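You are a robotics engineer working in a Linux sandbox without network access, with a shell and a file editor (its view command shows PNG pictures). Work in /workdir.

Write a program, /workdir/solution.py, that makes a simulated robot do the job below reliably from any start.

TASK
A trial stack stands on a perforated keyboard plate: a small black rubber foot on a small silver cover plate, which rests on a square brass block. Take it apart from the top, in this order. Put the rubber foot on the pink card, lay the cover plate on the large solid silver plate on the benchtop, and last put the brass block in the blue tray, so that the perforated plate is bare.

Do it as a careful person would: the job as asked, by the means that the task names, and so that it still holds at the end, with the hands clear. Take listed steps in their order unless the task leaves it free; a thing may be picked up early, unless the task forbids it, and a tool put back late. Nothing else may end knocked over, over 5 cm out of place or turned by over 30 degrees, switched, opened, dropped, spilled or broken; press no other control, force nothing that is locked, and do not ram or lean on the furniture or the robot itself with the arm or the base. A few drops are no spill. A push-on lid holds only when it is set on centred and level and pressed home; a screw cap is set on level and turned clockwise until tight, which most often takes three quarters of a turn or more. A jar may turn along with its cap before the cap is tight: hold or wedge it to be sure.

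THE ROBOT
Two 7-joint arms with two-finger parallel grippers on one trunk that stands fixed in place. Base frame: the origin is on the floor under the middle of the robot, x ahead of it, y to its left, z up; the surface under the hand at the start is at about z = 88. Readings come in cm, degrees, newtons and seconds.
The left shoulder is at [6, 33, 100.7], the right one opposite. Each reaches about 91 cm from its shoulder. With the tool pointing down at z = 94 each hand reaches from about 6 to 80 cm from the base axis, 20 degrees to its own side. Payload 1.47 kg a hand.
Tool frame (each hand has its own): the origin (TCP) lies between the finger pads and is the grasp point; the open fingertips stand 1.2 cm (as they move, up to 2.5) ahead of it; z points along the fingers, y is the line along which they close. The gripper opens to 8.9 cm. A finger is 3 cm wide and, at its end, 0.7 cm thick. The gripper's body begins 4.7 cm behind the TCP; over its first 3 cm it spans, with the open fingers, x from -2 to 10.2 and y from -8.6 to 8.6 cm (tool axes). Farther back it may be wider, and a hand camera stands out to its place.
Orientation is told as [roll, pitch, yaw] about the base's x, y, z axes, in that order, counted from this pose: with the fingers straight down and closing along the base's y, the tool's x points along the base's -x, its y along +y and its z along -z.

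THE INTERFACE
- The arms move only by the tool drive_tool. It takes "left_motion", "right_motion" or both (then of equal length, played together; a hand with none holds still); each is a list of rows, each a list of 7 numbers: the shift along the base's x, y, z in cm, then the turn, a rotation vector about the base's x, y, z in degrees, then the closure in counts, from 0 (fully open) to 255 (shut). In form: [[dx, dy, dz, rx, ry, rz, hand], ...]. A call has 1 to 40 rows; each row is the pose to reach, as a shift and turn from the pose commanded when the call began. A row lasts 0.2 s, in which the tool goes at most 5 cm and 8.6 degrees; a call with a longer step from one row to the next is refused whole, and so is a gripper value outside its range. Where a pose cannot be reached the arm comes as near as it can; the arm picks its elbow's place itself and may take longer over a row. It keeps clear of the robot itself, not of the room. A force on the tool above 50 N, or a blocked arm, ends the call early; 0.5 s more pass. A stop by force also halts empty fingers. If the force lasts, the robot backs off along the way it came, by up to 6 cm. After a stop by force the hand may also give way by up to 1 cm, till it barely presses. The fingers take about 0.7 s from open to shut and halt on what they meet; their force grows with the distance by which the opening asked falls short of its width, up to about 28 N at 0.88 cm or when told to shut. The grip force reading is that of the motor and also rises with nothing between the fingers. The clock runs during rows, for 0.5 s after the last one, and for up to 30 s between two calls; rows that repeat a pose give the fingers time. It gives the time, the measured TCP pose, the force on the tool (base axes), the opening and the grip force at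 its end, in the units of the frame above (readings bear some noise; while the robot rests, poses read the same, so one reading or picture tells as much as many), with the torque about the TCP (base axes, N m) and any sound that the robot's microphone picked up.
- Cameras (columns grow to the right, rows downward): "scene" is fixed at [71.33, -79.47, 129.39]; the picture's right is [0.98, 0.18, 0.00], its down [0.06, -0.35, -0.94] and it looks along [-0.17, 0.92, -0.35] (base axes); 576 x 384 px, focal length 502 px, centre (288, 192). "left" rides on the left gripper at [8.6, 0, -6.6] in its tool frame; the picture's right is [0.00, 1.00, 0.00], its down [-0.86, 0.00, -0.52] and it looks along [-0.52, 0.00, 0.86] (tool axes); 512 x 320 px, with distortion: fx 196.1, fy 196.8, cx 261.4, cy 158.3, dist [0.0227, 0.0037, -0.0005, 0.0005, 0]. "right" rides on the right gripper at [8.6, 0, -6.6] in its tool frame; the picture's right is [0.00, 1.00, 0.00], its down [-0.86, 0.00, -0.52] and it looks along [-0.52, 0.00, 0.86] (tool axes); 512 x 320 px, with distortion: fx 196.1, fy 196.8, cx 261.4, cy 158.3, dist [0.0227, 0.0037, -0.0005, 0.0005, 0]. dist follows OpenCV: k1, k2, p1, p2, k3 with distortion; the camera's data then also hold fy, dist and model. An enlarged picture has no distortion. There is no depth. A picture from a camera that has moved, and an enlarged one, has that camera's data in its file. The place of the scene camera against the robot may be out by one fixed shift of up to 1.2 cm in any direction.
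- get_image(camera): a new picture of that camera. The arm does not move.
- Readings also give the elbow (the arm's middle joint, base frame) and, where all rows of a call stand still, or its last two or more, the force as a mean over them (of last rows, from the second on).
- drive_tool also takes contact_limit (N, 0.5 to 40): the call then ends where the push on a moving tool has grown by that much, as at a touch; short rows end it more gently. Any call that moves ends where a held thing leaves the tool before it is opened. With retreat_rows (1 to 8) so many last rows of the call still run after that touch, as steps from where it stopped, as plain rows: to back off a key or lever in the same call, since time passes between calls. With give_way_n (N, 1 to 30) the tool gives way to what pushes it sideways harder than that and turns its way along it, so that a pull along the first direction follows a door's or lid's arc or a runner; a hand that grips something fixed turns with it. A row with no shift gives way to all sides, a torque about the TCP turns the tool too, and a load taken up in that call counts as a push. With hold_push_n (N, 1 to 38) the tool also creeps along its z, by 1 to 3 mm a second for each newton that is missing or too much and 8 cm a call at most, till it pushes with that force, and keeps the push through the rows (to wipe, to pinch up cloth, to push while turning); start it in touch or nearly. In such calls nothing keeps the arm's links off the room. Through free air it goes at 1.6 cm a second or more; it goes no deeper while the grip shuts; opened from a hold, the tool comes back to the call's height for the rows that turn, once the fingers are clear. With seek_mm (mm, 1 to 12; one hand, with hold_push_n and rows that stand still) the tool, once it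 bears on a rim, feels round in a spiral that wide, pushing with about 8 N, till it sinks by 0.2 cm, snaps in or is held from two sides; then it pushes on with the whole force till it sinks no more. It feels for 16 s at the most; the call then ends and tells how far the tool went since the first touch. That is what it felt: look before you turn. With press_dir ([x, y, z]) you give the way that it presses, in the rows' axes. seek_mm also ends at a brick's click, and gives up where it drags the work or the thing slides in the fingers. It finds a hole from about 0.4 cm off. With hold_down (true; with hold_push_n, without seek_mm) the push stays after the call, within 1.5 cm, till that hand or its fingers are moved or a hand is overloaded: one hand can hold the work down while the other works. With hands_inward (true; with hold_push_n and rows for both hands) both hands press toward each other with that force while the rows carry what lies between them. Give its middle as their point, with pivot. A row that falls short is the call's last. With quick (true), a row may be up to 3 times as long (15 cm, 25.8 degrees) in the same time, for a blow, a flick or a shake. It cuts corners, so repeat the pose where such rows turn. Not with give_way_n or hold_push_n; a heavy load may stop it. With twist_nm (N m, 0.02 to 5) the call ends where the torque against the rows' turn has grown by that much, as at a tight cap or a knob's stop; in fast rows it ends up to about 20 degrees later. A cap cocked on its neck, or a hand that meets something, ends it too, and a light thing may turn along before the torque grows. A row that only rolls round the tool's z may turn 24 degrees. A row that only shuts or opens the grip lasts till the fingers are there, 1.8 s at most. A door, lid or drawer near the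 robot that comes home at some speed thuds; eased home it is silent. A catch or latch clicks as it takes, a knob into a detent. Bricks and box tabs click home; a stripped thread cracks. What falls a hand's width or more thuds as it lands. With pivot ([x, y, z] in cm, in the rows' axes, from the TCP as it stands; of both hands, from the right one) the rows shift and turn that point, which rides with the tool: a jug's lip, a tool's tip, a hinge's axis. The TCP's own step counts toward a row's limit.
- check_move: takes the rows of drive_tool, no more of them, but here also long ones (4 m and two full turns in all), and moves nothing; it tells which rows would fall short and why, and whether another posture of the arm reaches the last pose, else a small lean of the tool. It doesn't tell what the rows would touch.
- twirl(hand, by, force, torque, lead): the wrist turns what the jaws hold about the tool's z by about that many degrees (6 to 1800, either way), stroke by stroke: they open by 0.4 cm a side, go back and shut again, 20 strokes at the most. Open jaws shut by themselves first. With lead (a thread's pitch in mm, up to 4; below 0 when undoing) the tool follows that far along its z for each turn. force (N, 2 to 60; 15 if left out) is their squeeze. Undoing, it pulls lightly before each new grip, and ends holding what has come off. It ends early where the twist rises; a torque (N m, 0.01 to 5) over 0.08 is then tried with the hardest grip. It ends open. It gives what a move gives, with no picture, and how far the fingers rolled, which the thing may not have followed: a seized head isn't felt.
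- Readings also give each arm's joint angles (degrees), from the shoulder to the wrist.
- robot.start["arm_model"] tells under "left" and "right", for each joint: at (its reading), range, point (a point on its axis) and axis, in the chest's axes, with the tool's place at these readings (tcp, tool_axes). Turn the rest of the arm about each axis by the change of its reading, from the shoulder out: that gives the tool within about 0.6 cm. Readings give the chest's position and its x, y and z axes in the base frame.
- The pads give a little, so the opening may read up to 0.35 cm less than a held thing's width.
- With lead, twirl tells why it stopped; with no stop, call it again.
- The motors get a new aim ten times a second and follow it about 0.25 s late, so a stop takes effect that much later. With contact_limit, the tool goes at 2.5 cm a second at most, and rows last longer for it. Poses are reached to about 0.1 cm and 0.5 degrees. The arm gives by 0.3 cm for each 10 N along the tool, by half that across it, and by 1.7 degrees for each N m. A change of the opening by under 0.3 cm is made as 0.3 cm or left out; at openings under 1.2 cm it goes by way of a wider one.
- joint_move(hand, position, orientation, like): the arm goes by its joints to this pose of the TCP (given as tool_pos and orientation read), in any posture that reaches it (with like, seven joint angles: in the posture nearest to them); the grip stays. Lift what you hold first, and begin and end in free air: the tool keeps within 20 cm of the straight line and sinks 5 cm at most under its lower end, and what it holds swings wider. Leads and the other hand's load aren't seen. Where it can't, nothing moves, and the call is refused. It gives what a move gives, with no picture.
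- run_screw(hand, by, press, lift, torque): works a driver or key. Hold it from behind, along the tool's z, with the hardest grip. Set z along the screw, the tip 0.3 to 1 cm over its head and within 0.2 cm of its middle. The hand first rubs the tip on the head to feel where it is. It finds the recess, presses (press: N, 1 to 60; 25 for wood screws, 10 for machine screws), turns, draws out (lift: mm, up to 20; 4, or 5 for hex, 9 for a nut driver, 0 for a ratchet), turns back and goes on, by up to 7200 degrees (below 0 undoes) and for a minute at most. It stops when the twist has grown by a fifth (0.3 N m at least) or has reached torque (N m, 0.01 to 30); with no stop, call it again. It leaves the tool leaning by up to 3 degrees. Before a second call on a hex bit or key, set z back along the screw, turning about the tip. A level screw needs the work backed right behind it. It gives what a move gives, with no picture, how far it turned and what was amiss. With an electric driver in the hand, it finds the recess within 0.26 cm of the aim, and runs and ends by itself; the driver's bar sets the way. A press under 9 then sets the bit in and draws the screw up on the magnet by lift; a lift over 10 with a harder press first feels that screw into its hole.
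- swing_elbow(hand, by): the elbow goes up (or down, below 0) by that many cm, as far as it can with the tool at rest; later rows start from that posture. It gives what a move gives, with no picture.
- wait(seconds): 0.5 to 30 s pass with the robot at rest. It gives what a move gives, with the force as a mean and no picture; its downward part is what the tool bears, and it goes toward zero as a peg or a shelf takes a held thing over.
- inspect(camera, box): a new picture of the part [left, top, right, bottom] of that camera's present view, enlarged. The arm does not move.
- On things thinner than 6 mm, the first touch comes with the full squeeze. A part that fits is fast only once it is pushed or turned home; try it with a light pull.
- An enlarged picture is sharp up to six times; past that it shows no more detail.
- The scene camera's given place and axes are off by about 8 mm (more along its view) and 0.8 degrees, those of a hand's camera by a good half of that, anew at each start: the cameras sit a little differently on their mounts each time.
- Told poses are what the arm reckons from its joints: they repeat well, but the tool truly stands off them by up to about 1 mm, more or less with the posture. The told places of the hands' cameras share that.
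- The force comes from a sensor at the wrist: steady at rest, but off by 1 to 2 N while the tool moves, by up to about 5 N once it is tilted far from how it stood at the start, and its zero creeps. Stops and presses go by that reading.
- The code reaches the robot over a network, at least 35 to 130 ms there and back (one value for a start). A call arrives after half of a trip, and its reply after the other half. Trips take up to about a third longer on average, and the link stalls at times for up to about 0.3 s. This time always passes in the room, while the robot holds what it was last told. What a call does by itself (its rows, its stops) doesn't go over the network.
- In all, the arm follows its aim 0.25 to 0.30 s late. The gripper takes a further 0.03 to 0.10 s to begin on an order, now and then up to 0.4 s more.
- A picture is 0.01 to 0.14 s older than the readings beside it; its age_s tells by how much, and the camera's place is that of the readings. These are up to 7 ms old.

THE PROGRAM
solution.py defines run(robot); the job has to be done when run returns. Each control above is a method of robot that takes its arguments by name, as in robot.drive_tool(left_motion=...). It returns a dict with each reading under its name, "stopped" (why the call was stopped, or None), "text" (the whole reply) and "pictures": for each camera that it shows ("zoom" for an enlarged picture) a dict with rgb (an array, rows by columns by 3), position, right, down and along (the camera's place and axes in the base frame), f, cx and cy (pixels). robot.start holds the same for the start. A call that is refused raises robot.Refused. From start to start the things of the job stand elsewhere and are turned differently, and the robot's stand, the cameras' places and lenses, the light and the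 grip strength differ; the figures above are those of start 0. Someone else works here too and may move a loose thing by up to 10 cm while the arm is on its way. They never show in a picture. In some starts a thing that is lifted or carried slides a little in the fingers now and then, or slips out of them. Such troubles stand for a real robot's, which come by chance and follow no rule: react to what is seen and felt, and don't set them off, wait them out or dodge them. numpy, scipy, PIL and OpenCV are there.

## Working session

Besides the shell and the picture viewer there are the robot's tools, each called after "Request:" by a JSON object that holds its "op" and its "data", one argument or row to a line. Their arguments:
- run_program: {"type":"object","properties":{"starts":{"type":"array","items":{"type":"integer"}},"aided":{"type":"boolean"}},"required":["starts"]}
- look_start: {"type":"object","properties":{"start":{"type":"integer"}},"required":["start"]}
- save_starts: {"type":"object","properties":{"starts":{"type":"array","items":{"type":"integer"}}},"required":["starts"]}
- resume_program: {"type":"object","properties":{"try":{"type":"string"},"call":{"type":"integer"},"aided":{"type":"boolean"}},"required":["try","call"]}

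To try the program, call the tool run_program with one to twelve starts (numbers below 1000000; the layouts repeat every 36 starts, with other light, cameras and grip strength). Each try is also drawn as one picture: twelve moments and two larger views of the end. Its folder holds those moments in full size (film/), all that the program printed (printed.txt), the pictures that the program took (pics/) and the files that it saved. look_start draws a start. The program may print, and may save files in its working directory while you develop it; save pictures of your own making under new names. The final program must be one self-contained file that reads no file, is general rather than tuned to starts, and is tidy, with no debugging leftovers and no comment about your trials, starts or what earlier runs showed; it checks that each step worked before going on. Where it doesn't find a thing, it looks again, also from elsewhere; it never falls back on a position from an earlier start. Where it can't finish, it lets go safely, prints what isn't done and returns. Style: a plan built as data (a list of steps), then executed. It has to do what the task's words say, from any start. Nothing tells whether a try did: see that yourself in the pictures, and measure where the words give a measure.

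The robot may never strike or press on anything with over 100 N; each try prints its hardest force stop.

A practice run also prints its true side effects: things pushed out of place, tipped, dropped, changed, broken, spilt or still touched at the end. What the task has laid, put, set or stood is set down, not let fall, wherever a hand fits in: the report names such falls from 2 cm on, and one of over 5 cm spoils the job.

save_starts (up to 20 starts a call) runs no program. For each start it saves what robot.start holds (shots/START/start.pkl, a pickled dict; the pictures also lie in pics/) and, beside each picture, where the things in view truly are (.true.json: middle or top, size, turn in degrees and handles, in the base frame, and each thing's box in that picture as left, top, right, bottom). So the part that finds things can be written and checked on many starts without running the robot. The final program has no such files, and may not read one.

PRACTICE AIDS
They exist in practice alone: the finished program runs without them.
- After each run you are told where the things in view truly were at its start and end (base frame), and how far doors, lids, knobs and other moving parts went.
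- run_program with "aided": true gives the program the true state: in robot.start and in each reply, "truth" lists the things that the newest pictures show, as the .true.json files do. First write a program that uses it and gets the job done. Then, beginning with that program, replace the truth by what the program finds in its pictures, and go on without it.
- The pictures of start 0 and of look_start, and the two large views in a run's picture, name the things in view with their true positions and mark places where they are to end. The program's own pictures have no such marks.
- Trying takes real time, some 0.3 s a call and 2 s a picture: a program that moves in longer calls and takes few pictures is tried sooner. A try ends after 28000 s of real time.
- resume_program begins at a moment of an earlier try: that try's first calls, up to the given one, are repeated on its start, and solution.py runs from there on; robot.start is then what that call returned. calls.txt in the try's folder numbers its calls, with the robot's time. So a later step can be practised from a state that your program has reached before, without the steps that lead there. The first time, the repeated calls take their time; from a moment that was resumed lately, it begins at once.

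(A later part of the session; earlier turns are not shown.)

```bash
cd /workdir && for s in 8 12 13; do echo "== $s"; grep -n -B7 -A6 "left the" runs/009_start$s/log.txt | cut -c1-230; done
```

```text
== 8
46-    r 109.5 23 [71.37, 3.51, 95.53] [90.7 33.2 -0.7] F [-0.1, -0.2, -0.2] gap 8.88 0.1  
47-  FIND cover plate 1 [71.31  4.34 90.07] yaw 0.3 tilt 1.0 [0.41, 0.21, 0.15] [0.95, 0.72, 0.63]
48-    r 111.7 1 [71.35, 3.87, 94.31] [90.7 33.2 -0.8] F [0.0, -0.3, 0.1] gap 8.88 0.0  
49-    r 115.6 15 [71.3, 3.92, 91.16] [90.5 33.6 -0.4] F [-0.2, -0.3, -0.1] gap 8.88 0.1 T 
50-    r 116.8 2 [71.32, 3.61, 91.62] [89.8 33.3 -0. ] F [-0.1, -0.4, 0.0] gap 8.88 0.1  
51-    r 118.3 1 [71.32, 3.62, 91.64] [89.8 33.2 -0.1] F [-0.2, -0.2, 0.2] gap 7.36 27.9  
52-    r 119.7 3 [71.29, 3.64, 93.5] [89.8 33.3 -0.1] F [0.0, -0.2, -0.6] gap 7.36 27.4  
53:    r 122.2 11 [77.3, -8.49, 93.39] [48.6 33.  -0.2] F [-0.1, -0.2, 0.0] gap 0.0 21.8  stopped in row 8 (right hand): the held thing left the tool; the commanded pose is now the
54-    r 124.1 5 [77.31, -8.51, 97.42] [48.6 33.  -0.2] F [0.1, -0.3, -0.1] gap 0.0 23.1  
55-    r 126.3 7 [71.6, -15.49, 101.4] [11.5 33.2 -0.1] F [0.2, -0.2, 0.2] gap 8.88 0.0  
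56-    r 127.9 3 [68.99, -3.36, 101.4] [11.6 33.1 -0. ] F [0.1, -0.1, -0.1] gap 8.88 0.0  
57-  FIND cover plate 2 [75.98 -4.52 88.7 ] yaw -29.8 tilt 0.3 [0.52, 0.23, 0.22] [0.91, 0.37, 0.43]
58-  FIND solid plate 2 [ 80.67 -13.42  88.44] yaw -0.3 tilt 0.0 [0.81, 0.58, 0.49] [0.94, 0.66, 0.68]
59- PLACED? cover plate False
== 12
47-    l 107.4 1 [61.45, 13.11, 93.93] [-90.3  15.2   0.6] F [-0.2, -0.4, 0.4] gap 8.84 0.0  
48-    l 111.1 14 [61.57, 13.14, 90.96] [-90.8  14.7   0.4] F [-0.3, -0.2, 0.5] gap 8.84 0.1 T 
49-    l 112.4 2 [61.52, 13.27, 91.53] [-90.4  14.9   1.1] F [-0.1, -0.3, 0.2] gap 8.84 0.1  
50-    l 114.2 1 [61.53, 13.27, 91.54] [-90.4  14.9   1. ] F [-0.2, -0.7, 2.8] gap 7.36 28.6  
51-    l 115.7 3 [61.52, 13.33, 93.25] [-90.4  14.9   1.1] F [-0.1, -0.3, 0.0] gap 7.36 27.5  
52-    l 118.9 11 [71.71, -4.11, 93.33] [-30.4  15.3   0.3] F [-0.5, -0.4, 0.1] gap 7.36 27.3  
53-  FIND solid plate 1 [70.66 -3.51 88.34] yaw -0.3 tilt 0.0 [0.36, 0.28, 0.26] [1.0, 0.77, 0.7]
54:    l 122.3 19 [71.57, -4.3, 91.33] [-30.5  15.3   0.2] F [-0.3, -0.3, 0.4] gap 0.0 21.0 T stopped in row 11 (left hand): the held thing left the tool; the commanded pose is now the
55-    l 123.6 1 [71.57, -4.3, 91.4] [-30.5  15.4   0.2] F [-0.5, -0.3, 0.9] gap 1.28 0.1  
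56-    l 125.5 5 [71.63, -4.26, 95.46] [-30.5  15.4   0.2] F [-0.3, -0.6, 0.5] gap 1.28 0.1  
57-    l 127.1 4 [61.65, -7.22, 101.29] [-17.8  33.1  -0.2] F [-0.5, -0.5, 1.6] gap 8.84 0.1  
58-    l 128.9 3 [65.49, 4.63, 101.32] [-17.4  33.1   0. ] F [-0.8, -0.3, 0.9] gap 8.84 0.2  
59-  FIND cover plate 2 [71.72 -2.78 88.67] yaw 59.8 tilt 0.7 [0.51, 0.18, 0.18] [0.83, 0.49, 0.62]
60-  FIND solid plate 2 [70.74 -3.53 88.34] yaw -0.3 tilt 0.0 [0.86, 0.61, 0.55] [0.98, 0.69, 0.71]
== 13
44- GRASP cover plate ('left', 7.36, 8.88, array([-0.  , -1.01,  1.37]), array([-90.4,  14.9,   0.8])) 0.2
45-    l 107.2 15 [61.54, 13.04, 95.25] [-90.4  14.7   0.9] F [-0.3, 0.0, 0.4] gap 8.88 0.0  
46-  FIND cover plate 1 [61.55 14.18 89.93] yaw -0.3 tilt 0.2 [0.51, 0.12, 0.11] [0.94, 0.75, 0.81]
47-    l 108.8 1 [61.49, 13.01, 93.81] [-90.3  14.7   0.9] F [0.0, 0.2, 0.7] gap 8.88 0.1  
48-    l 112.4 14 [61.54, 13.09, 90.79] [-90.2  15.    0.4] F [0.0, -0.3, 0.2] gap 8.88 0.1 T 
49-    l 113.7 2 [61.52, 13.25, 91.31] [-90.3  14.8   0.9] F [0.0, 0.3, 0.2] gap 8.88 0.1  
50-    l 115.0 1 [61.53, 13.23, 91.32] [-90.7  14.7   0.9] F [0.0, -0.1, -0.2] gap 7.37 28.0  
51:    l 116.7 3 [61.59, 13.19, 93.11] [-90.7  14.7   0.9] F [-0.3, 0.3, 0.2] gap 4.21 2.8  stopped in row 4 (left hand): the held thing left the tool; the commanded pose is now the 
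52-    l 118.5 5 [61.56, 13.22, 97.16] [-90.7  14.7   0.9] F [-0.1, -0.1, 0.0] gap 0.0 22.6  
53-    l 122.4 15 [52.99, 9.59, 101.31] [-11.1  33.   -0.1] F [-0.3, 0.0, 0.1] gap 8.88 0.0  
54-    l 124.0 3 [55.35, 21.7, 101.31] [-11.1  33.   -0.1] F [0.1, -0.1, 0.1] gap 8.88 0.0  
55-  FIND cover plate 2 [61.6  14.03 89.96] yaw -3.4 tilt 0.6 [0.58, 0.13, 0.09] [0.98, 0.48, 0.51]
56- PLACED? cover plate False
57- GRASP cover plate ('left', 7.36, 8.88, array([ 0.  , -0.62,  1.25]), array([-93.5,   8.8,   0.6])) 0.2
58-    l 129.3 16 [61.6, 13.34, 95.17] [-93.7   9.1   0.6] F [-0.3, 0.2, 0.2] gap 8.88 0.0  
59-  FIND cover plate 1 [61.59 14.04 89.96] yaw -3.4 tilt 1.8 [0.54, 0.13, 0.09] [0.92, 0.71, 0.73]
60-    l 130.9 1 [61.48, 13.3, 93.69] [-93.6   8.5   0.8] F [-0.1, 0.4, 0.0] gap 8.88 0.1  
61-    l 134.6 14 [61.56, 13.34, 90.72] [-93.1   8.7   0.4] F [0.1, 0.2, 0.0] gap 8.88 0.2 T 
62-    l 135.8 2 [61.52, 13.42, 91.16] [-93.6   9.2   0.6] F [-0.3, -0.1, -0.6] gap 8.88 0.2  
63-    l 137.7 1 [61.55, 13.41, 91.26] [-93.7   9.2   0.7] F [-0.1, -0.2, -0.5] gap 7.37 27.7  
64-    l 139.1 3 [61.57, 13.43, 93.02] [-93.6   9.2   0.7] F [-0.3, 0.2, -0.5] gap 7.37 27.0  
65:    l 141.2 13 [64.53, 6.58, 93.03] [-65.1   9.    0.3] F [-0.2, 0.1, -0.5] gap 0.0 22.5  stopped in row 6 (left hand): the held thing left the tool; the commanded pose is now the 
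66-    l 143.0 5 [64.51, 6.63, 97.1] [-65.1   9.    0.4] F [-0.1, 0.2, 0.3] gap 0.0 22.5  
67-    l 146.1 11 [55.4, 2.97, 101.29] [-14.   33.   -0.2] F [0.2, 0.0, 0.2] gap 8.88 0.0  
68-    l 147.7 3 [58.41, 15.15, 101.32] [-14.5  32.9   0. ] F [-0.2, -0.4, 0.5] gap 8.88 0.0  
69-  FIND cover plate 2 [63.39 10.06 89.42] yaw 13.3 tilt 7.2 [0.55, 0.19, 0.14] [0.95, 0.52, 0.47]
70- PLACED? cover plate False
71- GRASP cover plate ('left', 7.36, 8.88, array([-0.  , -1.01,  1.37]), array([-76.5,   8.1,  -1.9])) 0.2
72-    l 152.5 13 [63.74, 8.89, 94.58] [-76.4   8.2  -2.1] F [-0.3, 0.1, -0.1] gap 8.88 0.1  
73-  FIND cover plate 1 [63.29 10.1  89.42] yaw 12.7 tilt 6.1 [0.41, 0.2, 0.12] [0.87, 0.61, 0.57]
74-    l 154.0 1 [63.58, 8.83, 93.15] [-76.5   8.1  -1.7] F [-0.2, 0.1, -0.3] gap 8.88 0.0  
75-    l 157.7 14 [63.6, 8.92, 90.16] [-76.5   8.1  -1.6] F [-0.5, 0.5, 0.2] gap 8.88 0.0 T 
76-    l 159.0 2 [63.62, 9.01, 90.66] [-76.4   8.2  -2.1] F [-0.4, 0.3, 0.0] gap 8.88 0.1  
77-    l 160.4 1 [63.64, 9.02, 90.67] [-76.4   8.3  -2.1] F [-0.3, 0.0, 0.2] gap 7.37 27.7  
78-    l 162.1 4 [63.61, 9.0, 92.89] [-76.4   8.3  -2.1] F [-0.3, -0.1, -0.5] gap 7.37 27.6  
79:    l 164.3 10 [68.03, 1.75, 93.01] [-48.9  11.9  -1.3] F [0.0, -0.4, 0.1] gap 0.0 22.9  stopped in row 6 (left hand): the held thing left the tool; the commanded pose is now the 
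80-    l 166.2 5 [68.04, 1.78, 97.03] [-48.9  12.   -1.3] F [0.2, -0.2, 0.0] gap 0.0 23.0  
81-    l 168.6 8 [58.28, -1.35, 101.25] [-16.   33.    0.2] F [0.0, 0.0, 0.2] gap 8.88 0.0  
82-    l 170.3 3 [61.69, 10.54, 101.38] [-15.8  32.9   0. ] F [-0.5, -0.1, 0.5] gap 8.88 0.1  
83-  FIND cover plate 2 [65.77  4.76 88.56] yaw 29.8 tilt 0.3 [0.45, 0.2, 0.19] [0.93, 0.5, 0.51]
84-  FIND solid plate 2 [70.64 -3.66 88.34] yaw -0.2 tilt 0.0 [0.71, 0.59, 0.5] [0.91, 0.71, 0.59]
85- PLACED? cover plate False
```

```bash
cd /workdir && ls runs/ runs/009_start13; cat runs/009_start13/printed.txt; sed -n 44,140p runs/009_start13/log.txt | cut -c1-200
```

```text
runs/:
003_start0
004_start2
005_start2
006_start0
006_start1
006_start3
006_start4
006_start5
006_start6
007_start10
007_start11
007_start12
007_start13
007_start14
007_start15
007_start2
007_start7
007_start8
007_start9
008_start0
008_start2
008_start5
008_start7
009_start1
009_start12
009_start13
009_start3
009_start4
009_start6
009_start8
009_start9

runs/009_start13:
calls.txt
film
film.png
log.pkl
log.txt
pics
printed.txt
solution.py
Done: the stack is taken apart and each piece is in its place.
grasps 6 short 0 lost 3 none 0
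 GRASP cover plate ('left', 7.36, 8.88, array([-0.  , -1.01,  1.37]), array([-90.4,  14.9,   0.8])) 0.2
    l 107.2 15 [61.54, 13.04, 95.25] [-90.4  14.7   0.9] F [-0.3, 0.0, 0.4] gap 8.88 0.0  
  FIND cover plate 1 [61.55 14.18 89.93] yaw -0.3 tilt 0.2 [0.51, 0.12, 0.11] [0.94, 0.75, 0.81]
    l 108.8 1 [61.49, 13.01, 93.81] [-90.3  14.7   0.9] F [0.0, 0.2, 0.7] gap 8.88 0.1  
    l 112.4 14 [61.54, 13.09, 90.79] [-90.2  15.    0.4] F [0.0, -0.3, 0.2] gap 8.88 0.1 T 
    l 113.7 2 [61.52, 13.25, 91.31] [-90.3  14.8   0.9] F [0.0, 0.3, 0.2] gap 8.88 0.1  
    l 115.0 1 [61.53, 13.23, 91.32] [-90.7  14.7   0.9] F [0.0, -0.1, -0.2] gap 7.37 28.0  
    l 116.7 3 [61.59, 13.19, 93.11] [-90.7  14.7   0.9] F [-0.3, 0.3, 0.2] gap 4.21 2.8  stopped in row 4 (left hand): the held thing left the tool; the commanded pose is now the 
    l 118.5 5 [61.56, 13.22, 97.16] [-90.7  14.7   0.9] F [-0.1, -0.1, 0.0] gap 0.0 22.6  
    l 122.4 15 [52.99, 9.59, 101.31] [-11.1  33.   -0.1] F [-0.3, 0.0, 0.1] gap 8.88 0.0  
    l 124.0 3 [55.35, 21.7, 101.31] [-11.1  33.   -0.1] F [0.1, -0.1, 0.1] gap 8.88 0.0  
  FIND cover plate 2 [61.6  14.03 89.96] yaw -3.4 tilt 0.6 [0.58, 0.13, 0.09] [0.98, 0.48, 0.51]
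 PLACED? cover plate False
 GRASP cover plate ('left', 7.36, 8.88, array([ 0.  , -0.62,  1.25]), array([-93.5,   8.8,   0.6])) 0.2
    l 129.3 16 [61.6, 13.34, 95.17] [-93.7   9.1   0.6] F [-0.3, 0.2, 0.2] gap 8.88 0.0  
  FIND cover plate 1 [61.59 14.04 89.96] yaw -3.4 tilt 1.8 [0.54, 0.13, 0.09] [0.92, 0.71, 0.73]
    l 130.9 1 [61.48, 13.3, 93.69] [-93.6   8.5   0.8] F [-0.1, 0.4, 0.0] gap 8.88 0.1  
    l 134.6 14 [61.56, 13.34, 90.72] [-93.1   8.7   0.4] F [0.1, 0.2, 0.0] gap 8.88 0.2 T 
    l 135.8 2 [61.52, 13.42, 91.16] [-93.6   9.2   0.6] F [-0.3, -0.1, -0.6] gap 8.88 0.2  
    l 137.7 1 [61.55, 13.41, 91.26] [-93.7   9.2   0.7] F [-0.1, -0.2, -0.5] gap 7.37 27.7  
    l 139.1 3 [61.57, 13.43, 93.02] [-93.6   9.2   0.7] F [-0.3, 0.2, -0.5] gap 7.37 27.0  
    l 141.2 13 [64.53, 6.58, 93.03] [-65.1   9.    0.3] F [-0.2, 0.1, -0.5] gap 0.0 22.5  stopped in row 6 (left hand): the held thing left the tool; the commanded pose is now the 
    l 143.0 5 [64.51, 6.63, 97.1] [-65.1   9.    0.4] F [-0.1, 0.2, 0.3] gap 0.0 22.5  
    l 146.1 11 [55.4, 2.97, 101.29] [-14.   33.   -0.2] F [0.2, 0.0, 0.2] gap 8.88 0.0  
    l 147.7 3 [58.41, 15.15, 101.32] [-14.5  32.9   0. ] F [-0.2, -0.4, 0.5] gap 8.88 0.0  
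  FIND cover plate 2 [63.39 10.06 89.42] yaw 13.3 tilt 7.2 [0.55, 0.19, 0.14] [0.95, 0.52, 0.47]
 PLACED? cover plate False
 GRASP cover plate ('left', 7.36, 8.88, array([-0.  , -1.01,  1.37]), array([-76.5,   8.1,  -1.9])) 0.2
    l 152.5 13 [63.74, 8.89, 94.58] [-76.4   8.2  -2.1] F [-0.3, 0.1, -0.1] gap 8.88 0.1  
  FIND cover plate 1 [63.29 10.1  89.42] yaw 12.7 tilt 6.1 [0.41, 0.2, 0.12] [0.87, 0.61, 0.57]
    l 154.0 1 [63.58, 8.83, 93.15] [-76.5   8.1  -1.7] F [-0.2, 0.1, -0.3] gap 8.88 0.0  
    l 157.7 14 [63.6, 8.92, 90.16] [-76.5   8.1  -1.6] F [-0.5, 0.5, 0.2] gap 8.88 0.0 T 
    l 159.0 2 [63.62, 9.01, 90.66] [-76.4   8.2  -2.1] F [-0.4, 0.3, 0.0] gap 8.88 0.1  
    l 160.4 1 [63.64, 9.02, 90.67] [-76.4   8.3  -2.1] F [-0.3, 0.0, 0.2] gap 7.37 27.7  
    l 162.1 4 [63.61, 9.0, 92.89] [-76.4   8.3  -2.1] F [-0.3, -0.1, -0.5] gap 7.37 27.6  
    l 164.3 10 [68.03, 1.75, 93.01] [-48.9  11.9  -1.3] F [0.0, -0.4, 0.1] gap 0.0 22.9  stopped in row 6 (left hand): the held thing left the tool; the commanded pose is now the 
    l 166.2 5 [68.04, 1.78, 97.03] [-48.9  12.   -1.3] F [0.2, -0.2, 0.0] gap 0.0 23.0  
    l 168.6 8 [58.28, -1.35, 101.25] [-16.   33.    0.2] F [0.0, 0.0, 0.2] gap 8.88 0.0  
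    l 170.3 3 [61.69, 10.54, 101.38] [-15.8  32.9   0. ] F [-0.5, -0.1, 0.5] gap 8.88 0.1  
  FIND cover plate 2 [65.77  4.76 88.56] yaw 29.8 tilt 0.3 [0.45, 0.2, 0.19] [0.93, 0.5, 0.51]
  FIND solid plate 2 [70.64 -3.66 88.34] yaw -0.2 tilt 0.0 [0.71, 0.59, 0.5] [0.91, 0.71, 0.59]
 PLACED? cover plate False
 GRASP cover plate ('left', 7.36, 8.88, array([-0.  , -1.01,  1.37]), array([-60.3,  14.8,   0.1])) 0.2
    l 174.3 9 [66.27, 3.84, 93.87] [-60.3  14.7  -0.2] F [-0.1, 0.0, 0.2] gap 8.88 0.0  
  FIND cover plate 1 [65.74  4.78 88.56] yaw 29.6 tilt 0.7 [0.38, 0.21, 0.15] [0.92, 0.59, 0.67]
    l 175.9 1 [66.31, 3.82, 92.49] [-60.4  14.8   0.4] F [-0.4, 0.3, 0.1] gap 8.88 0.1  
    l 179.4 14 [66.34, 3.77, 89.89] [-60.4  14.8   0.3] F [0.0, 0.2, 0.8] gap 8.88 0.2 T stopped in row 15 (left hand): the force on the tool changed by as much as was asked; the 
    l 180.8 2 [66.27, 3.88, 90.43] [-60.4  14.8   0.4] F [0.1, 0.3, 0.2] gap 8.88 0.1  
    l 182.6 1 [66.27, 3.87, 90.46] [-60.4  14.8   0.3] F [-0.2, 0.3, 0.0] gap 7.37 28.0  
    l 184.5 5 [66.28, 3.86, 93.51] [-60.4  14.8   0.4] F [-0.3, -0.1, -0.5] gap 7.37 28.1  
    l 186.8 6 [71.55, -4.16, 93.5] [-30.2  14.8   0. ] F [-0.6, 0.2, 0.0] gap 7.37 27.3  
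  FIND solid plate 1 [70.57 -3.65 88.34] yaw -0.4 tilt 0.0 [0.35, 0.27, 0.26] [0.99, 0.72, 0.77]
    l 191.2 18 [71.56, -4.16, 90.46] [-30.2  14.9   0. ] F [-0.5, 0.4, 0.3] gap 7.37 27.7 T stopped in row 17 (left hand): the force on the tool changed by as much as was asked; the 
    l 192.5 1 [71.57, -4.15, 90.46] [-30.2  14.9   0. ] F [-0.4, 0.4, -0.2] gap 8.64 0.0  
    l 194.3 5 [71.55, -4.15, 94.46] [-30.2  14.9   0. ] F [0.1, 0.0, 0.4] gap 8.64 0.1  
    l 196.0 4 [61.52, -7.19, 101.31] [-17.7  33.2  -0.2] F [-0.1, -0.1, 0.0] gap 8.64 0.0  
    l 197.8 3 [65.32, 4.59, 101.26] [-17.9  32.8   0.4] F [-0.2, -0.2, 0.1] gap 8.64 0.0  
  FIND cover plate 2 [70.68 -3.65 88.48] yaw 59.5 tilt 1.6 [0.44, 0.18, 0.16] [0.78, 0.55, 0.47]
  FIND solid plate 2 [70.65 -3.69 88.34] yaw -0.2 tilt 0.0 [0.86, 0.62, 0.55] [0.98, 0.72, 0.75]
 PLACED? cover plate True
    l 200.5 3 [53.37, 10.14, 99.88] [-11.   33.2  -0.4] F [-0.1, -0.7, 0.8] gap 8.64 0.1  
    l 202.1 3 [55.55, 20.99, 99.9] [-11.2  32.8   0.2] F [0.1, 0.0, 0.5] gap 8.64 0.0  
  FIND brass block 2 [61.57 14.17 89.93] yaw -1.1 tilt 0.0 [0.82, 0.31, 0.3] [0.94, 0.39, 0.27]
 PLACED? brass block False
 GRASP brass block ('left', 4.0, 5.8, array([0.  , 0.  , 1.19]), array([-1.1, -0. ,  0. ])) 0.1
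    l 204.7 7 [61.55, 14.16, 95.1] [-1.3  0.1  0.2] F [-0.3, 0.0, -0.1] gap 5.83 0.1  
  FIND brass block 1 [61.67 14.21 89.93] yaw 88.7 tilt 0.0 [0.64, 0.37, 0.26] [0.84, 0.39, 0.54]
    l 205.9 1 [61.7, 14.19, 93.87] [-0.9 -0.2 -0.1] F [-0.3, 0.2, 0.4] gap 5.83 0.1  
    l 209.6 14 [61.6, 14.23, 90.82] [-1.4  0.3  0.1] F [0.2, 0.2, 0.0] gap 5.83 0.0 T 
    l 210.7 1 [61.69, 14.26, 91.06] [-0.9 -0.2 -0.2] F [-0.2, 0.3, 0.0] gap 5.83 0.1  
    l 212.2 1 [61.69, 14.23, 91.1] [-0.9 -0.2 -0.1] F [-0.2, -0.1, 0.7] gap 4.0 28.2  
    l 214.1 5 [61.69, 14.22, 93.9] [-0.9 -0.2 -0.2] F [-0.4, 0.1, -1.6] gap 4.0 28.1  
    l 218.1 16 [30.48, 13.1, 93.92] [-0.9 -0.1 -0.2] F [0.1, 0.2, -2.0] gap 4.0 27.7  
  FIND blue tray 1 [30.55 12.98 90.04] yaw 34.3 tilt 0.0 [0.59, 0.43, 0.36] [0.96, 0.77, 0.56]
    l 221.9 18 [30.47, 13.08, 91.27] [-0.9 -0.1 -0.2] F [0.0, 0.5, -1.3] gap 4.0 28.1 T stopped in row 15 (left hand): the force on the tool changed by as much as was asked; the 
    l 223.2 1 [30.47, 13.08, 91.28] [-0.9 -0.1 -0.2] F [0.1, 0.5, 0.3] gap 5.29 0.0  
    l 225.1 5 [30.43, 13.12, 95.24] [-0.9 -0.1 -0.2] F [-0.4, 0.3, 0.2] gap 5.29 0.1  
    l 227.0 5 [29.79, 19.35, 100.81] [-23.7  12.1   0.2] F [0.2, -0.2, 0.1] gap 8.88 0.2  
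    l 228.6 3 [25.38, 9.26, 100.81] [-23.6  12.    0.2] F [0.1, 0.0, 0.3] gap 8.88 0.0  
  FIND brass block 2 [30.32 13.08 90.08] yaw -0.9 tilt 0.0 [0.9, 0.35, 0.32] [0.99, 0.69, 0.35]
  FIND blue tray 2 [30.52 13.   90.04] yaw 34.3 tilt 0.0 [0.83, 0.52, 0.5] [0.91, 0.56, 0.61]
 PLACED? brass block True
    l 230.8 5 [35.58, 14.25, 97.55] [-12.8  32.7  -0.6] F [-0.4, 0.1, 0.4] gap 8.88 0.0  
    l 232.5 3 [37.99, 24.64, 97.6] [-13.5  33.2   0.4] F [0.0, 0.0, 0.2] gap 8.88 0.0  
  FIND rubber foot 2 [43.63 17.8  88.55] yaw 0.0 tilt 0.0 [0.88, 0.47, 0.36] [1.0, 0.45, 0.42]
  FIND pink card 2 [43.53 17.88 88.04] yaw -0.2 tilt 0.0 [0.87, 0.55, 0.54] [1.0, 0.6, 0.62]
 PLACED? rubber foot True
    l 235.3 8 [65.4, 4.45, 100.79] [-17.6  33.   -0.4] F [0.2, 0.1, 0.8] gap 8.88 0.1  
    l 237.8 3 [61.63, -7.17, 100.74] [-18.   33.    0.5] F [0.1, 0.1, 0.2] gap 8.88 0.1  
  FIND cover plate 2 [70.69 -3.64 88.49] yaw 59.7 tilt 1.2 [0.44, 0.17, 0.15] [0.8, 0.53, 0.46]
  FIND solid plate 2 [70.66 -3.66 88.34] yaw -0.3 tilt 0.0 [0.86, 0.62, 0.54] [0.97, 0.64, 0.75]
 PLACED? cover plate True
    l 241.0 1 [61.53, -7.21, 100.76] [-18.   33.    0.5] F [-0.1, 0.0, 0.6] gap 8.88 0.0  
    l 244.9 15 [34.03, 50.04, 113.92] [25.4 10.  -0.3] F [0.0, -0.2, 0.2] gap 8.88 0.1  
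```

```bash
cd /workdir && for d in runs/00[1-7]_start*; do n=$(grep -l "left the" $d/* 2>/dev/null | tr '\n' ' '); echo "$d $n"; done; head -30 runs/009_start13/calls.txt
```

```text
runs/003_start0 
runs/004_start2 
runs/005_start2 
runs/006_start0 
runs/006_start1 
runs/006_start3 
runs/006_start4 
runs/006_start5 
runs/006_start6 
runs/007_start10 
runs/007_start11 
runs/007_start12 runs/007_start12/log.txt 
runs/007_start13 
runs/007_start14 
runs/007_start15 
runs/007_start2 runs/007_start2/log.txt 
runs/007_start7 runs/007_start7/log.txt 
runs/007_start8 runs/007_start8/log.txt 
runs/007_start9 runs/007_start9/log.txt 
1 3.3 s joint_move
2 6.7 s joint_move
3 9.8 s drive_tool
4 9.9 s get_image
5 13.4 s drive_tool
6 13.6 s get_image
7 17.2 s drive_tool
8 17.4 s get_image
9 21.2 s drive_tool
10 21.4 s get_image
11 23.7 s drive_tool
12 23.8 s get_image
13 27.2 s drive_tool
14 31.3 s drive_tool
15 31.5 s get_image
16 35.1 s drive_tool
17 35.3 s get_image
18 38.7 s drive_tool
19 38.9 s get_image
20 42.8 s drive_tool
21 42.9 s get_image
22 45.3 s drive_tool
23 45.5 s get_image
24 60.6 s drive_tool
25 60.7 s get_image
26 62.4 s drive_tool
27 62.5 s get_image
28 68.1 s drive_tool
29 73.2 s drive_tool
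30 73.3 s get_image
```

```bash
cd /workdir && for s in 2 7 8 9 12; do echo "== $s"; grep -n -B3 -A1 "left the" runs/007_start$s/log.txt | cut -c1-260; done; echo; grep -n -B4 -A2 "left the" runs/008_start7/log.txt | cut -c1-200
```

```text
== 2
18-  hover l 50.8 [76.51, 14.36, 96.39] [0.0, 12.1, 172.7] F [-0.7, 0.2, 1.0] gap 3.31 0.0  
19-  down l 54.1 [76.57, 14.37, 92.83] [-0.1, 12.1, 172.7] F [-0.3, 0.6, 0.5] gap 3.31 0.0  
20-  grip l 56.1 [76.61, 14.32, 93.19] [-0.1, 12.1, 172.6] F [-1.4, 0.4, 4.3] gap 1.4 5.6  
21:  lift l 57.3 [76.57, 14.47, 94.13] [-0.1, 11.9, 172.7] F [-0.6, 0.1, 0.2] gap 1.15 0.1 stopped in row 3 (left hand): the held thing left the tool; the commanded pose is now the measured one 
22-   LOST
== 7
52-  down r 99.9 [74.06, -10.44, 90.89] [0.2, 8.0, 179.7] F [0.4, -0.1, 0.6] gap 6.0 0.1  
53-  grip r 101.9 [74.06, -10.4, 90.95] [-0.1, 8.0, 179.8] F [-0.3, 0.3, 2.4] gap 4.0 24.8  
54-   MOVED 101.9 arrow key cover plate [75.6, -13.8, 88.4] -90.0 -> [75.7, -14.1, 88.5] -90.0 3
55:  lift r 103.5 [74.03, -10.41, 93.72] [0.0, 7.9, 179.8] F [0.0, -0.1, 0.0] gap 0.0 20.0 stopped in row 5 (right hand): the held thing left the tool; the commanded pose is now the measured one 
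56-   LOST
== 8
17-foot left lean 10 hd -11.794032643318547 shift 0 cost 3.235880652866371
18-  hover l 51.2 [71.65, 4.38, 96.36] [0.0, 10.1, 168.2] F [0.5, -0.2, -0.4] gap 3.28 0.0  
19-  down l 54.5 [71.58, 4.35, 92.87] [0.0, 10.2, 168.2] F [0.1, 0.2, -0.2] gap 3.28 0.1  
20:  grip l 56.7 [71.59, 4.33, 93.2] [0.2, 10.0, 168.1] F [-0.2, -0.8, 1.3] gap 1.2 0.0 stopped in row 2 (left hand): the held thing left the tool; the commanded pose is now the measured one 
21-   MOVED 56.7 rubber foot [71.5, 4.4, 90.4] -90.0 -> [71.8, 4.9, 90.3] -82.0 14
== 9
20-  grip l 54.9 [61.57, 4.4, 92.61] [0.0, 0.2, 166.4] F [0.2, 0.2, 0.1] gap 1.92 13.3  
21-  lift l 56.4 [61.42, 4.42, 94.25] [-0.2, -0.3, 166.4] F [-0.1, 0.0, 0.3] gap 1.92 11.7  
22-   MOVED 56.4 rubber foot [61.5, 4.4, 90.4] -90.0 -> [61.4, 4.5, 92.0] -90.0 15
23:  carry l 58.8 [45.72, 7.6, 94.13] [0.3, 0.4, 157.5] F [0.0, 0.6, 0.0] gap 1.21 0.1 stopped in row 9 (left hand): the held thing left the tool; the commanded pose is now the measured one 
24-   MOVED 58.8 rubber foot [61.4, 4.5, 92.0] -90.0 -> [49.3, 6.7, 88.4] -99.0 0
== 12
51-  grip r 109.0 [61.0, 14.24, 91.22] [0.0, 11.8, 179.6] F [0.4, -0.2, 0.2] gap 4.0 28.2  
52-  lift r 111.0 [61.03, 14.18, 94.14] [-0.1, 11.8, -179.9] F [0.2, -0.2, -1.9] gap 4.0 28.0  
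53-   MOVED 111.0 brass case foot [61.5, 14.2, 89.0] -90.0 -> [61.5, 14.2, 91.9] -90.0 0
54:  carry r 115.5 [45.12, -17.84, 94.21] [0.0, 12.2, -171.5] F [0.3, -0.5, 0.0] gap 0.0 21.4 stopped in row 19 (right hand): the held thing left the tool; the commanded pose is now the measured one 
55-   MOVED 115.5 brass case foot [61.5, 14.2, 91.9] -90.0 -> [47.6, -13.6, 88.7] -83.0 0

49-    r 112.2 14 [66.78, 3.62, 90.87] [89.6 12.3 -0.7] F [0.2, -0.2, 0.2] gap 8.88 0.1 T 
50-    r 113.4 2 [66.8, 3.54, 91.36] [89.6 11.8 -1. ] F [0.0, 0.0, 0.1] gap 8.88 0.0  
51-    r 115.2 1 [66.78, 3.5, 91.35] [89.5 11.6 -0.5] F [-0.2, 0.0, 0.2] gap 7.36 24.7  
52-    r 116.6 3 [66.79, 3.46, 93.17] [89.5 11.6 -0.5] F [0.1, -0.1, -0.2] gap 7.36 24.9  
53:    r 118.3 11 [71.02, -5.31, 93.23] [59.2 11.7 -0.2] F [0.1, 0.0, 0.1] gap 2.6 3.7  stopped in row 6 (right hand): the held thing left the tool; the commanded pose is now the
54-    r 120.1 5 [71.04, -5.34, 97.23] [59.2 11.7 -0.2] F [-0.2, 0.0, 0.0] gap 0.0 20.5  
55-    r 122.9 10 [65.46, -12.52, 101.33] [14.  33.2  0.5] F [-0.3, -0.5, -0.5] gap 8.88 0.0  
--
62-    r 130.3 1 [69.31, -1.06, 93.34] [68.7 19.5 10.2] F [0.0, -0.1, 0.4] gap 8.88 0.0  
63-    r 134.1 14 [69.34, -0.88, 90.41] [68.9 19.7  9.5] F [-0.3, 0.0, 1.1] gap 8.88 0.1 T stopped in row 15 (right hand): the force on the tool changed by as much as was asked; the
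64-    r 135.3 2 [69.44, -1.09, 90.89] [68.8 19.3  9.9] F [-0.1, -0.1, 0.4] gap 8.88 0.1  
65-    r 136.7 1 [69.39, -1.09, 90.93] [68.7 19.3  9.9] F [-0.4, -0.3, 0.4] gap 7.36 24.4  
66:    r 138.3 4 [69.43, -1.09, 93.16] [68.8 19.3  9.8] F [0.0, -0.1, 0.4] gap 4.2 3.4  stopped in row 5 (right hand): the held thing left the tool; the commanded pose is now the
67-    r 140.1 5 [69.41, -1.08, 97.13] [68.8 19.3  9.8] F [-0.1, 0.0, 0.6] gap 0.0 20.4  
68-    r 143.1 11 [63.77, -8.61, 101.33] [16.2 33.2  0.2] F [-0.2, -1.1, -0.5] gap 8.88 0.1  
```

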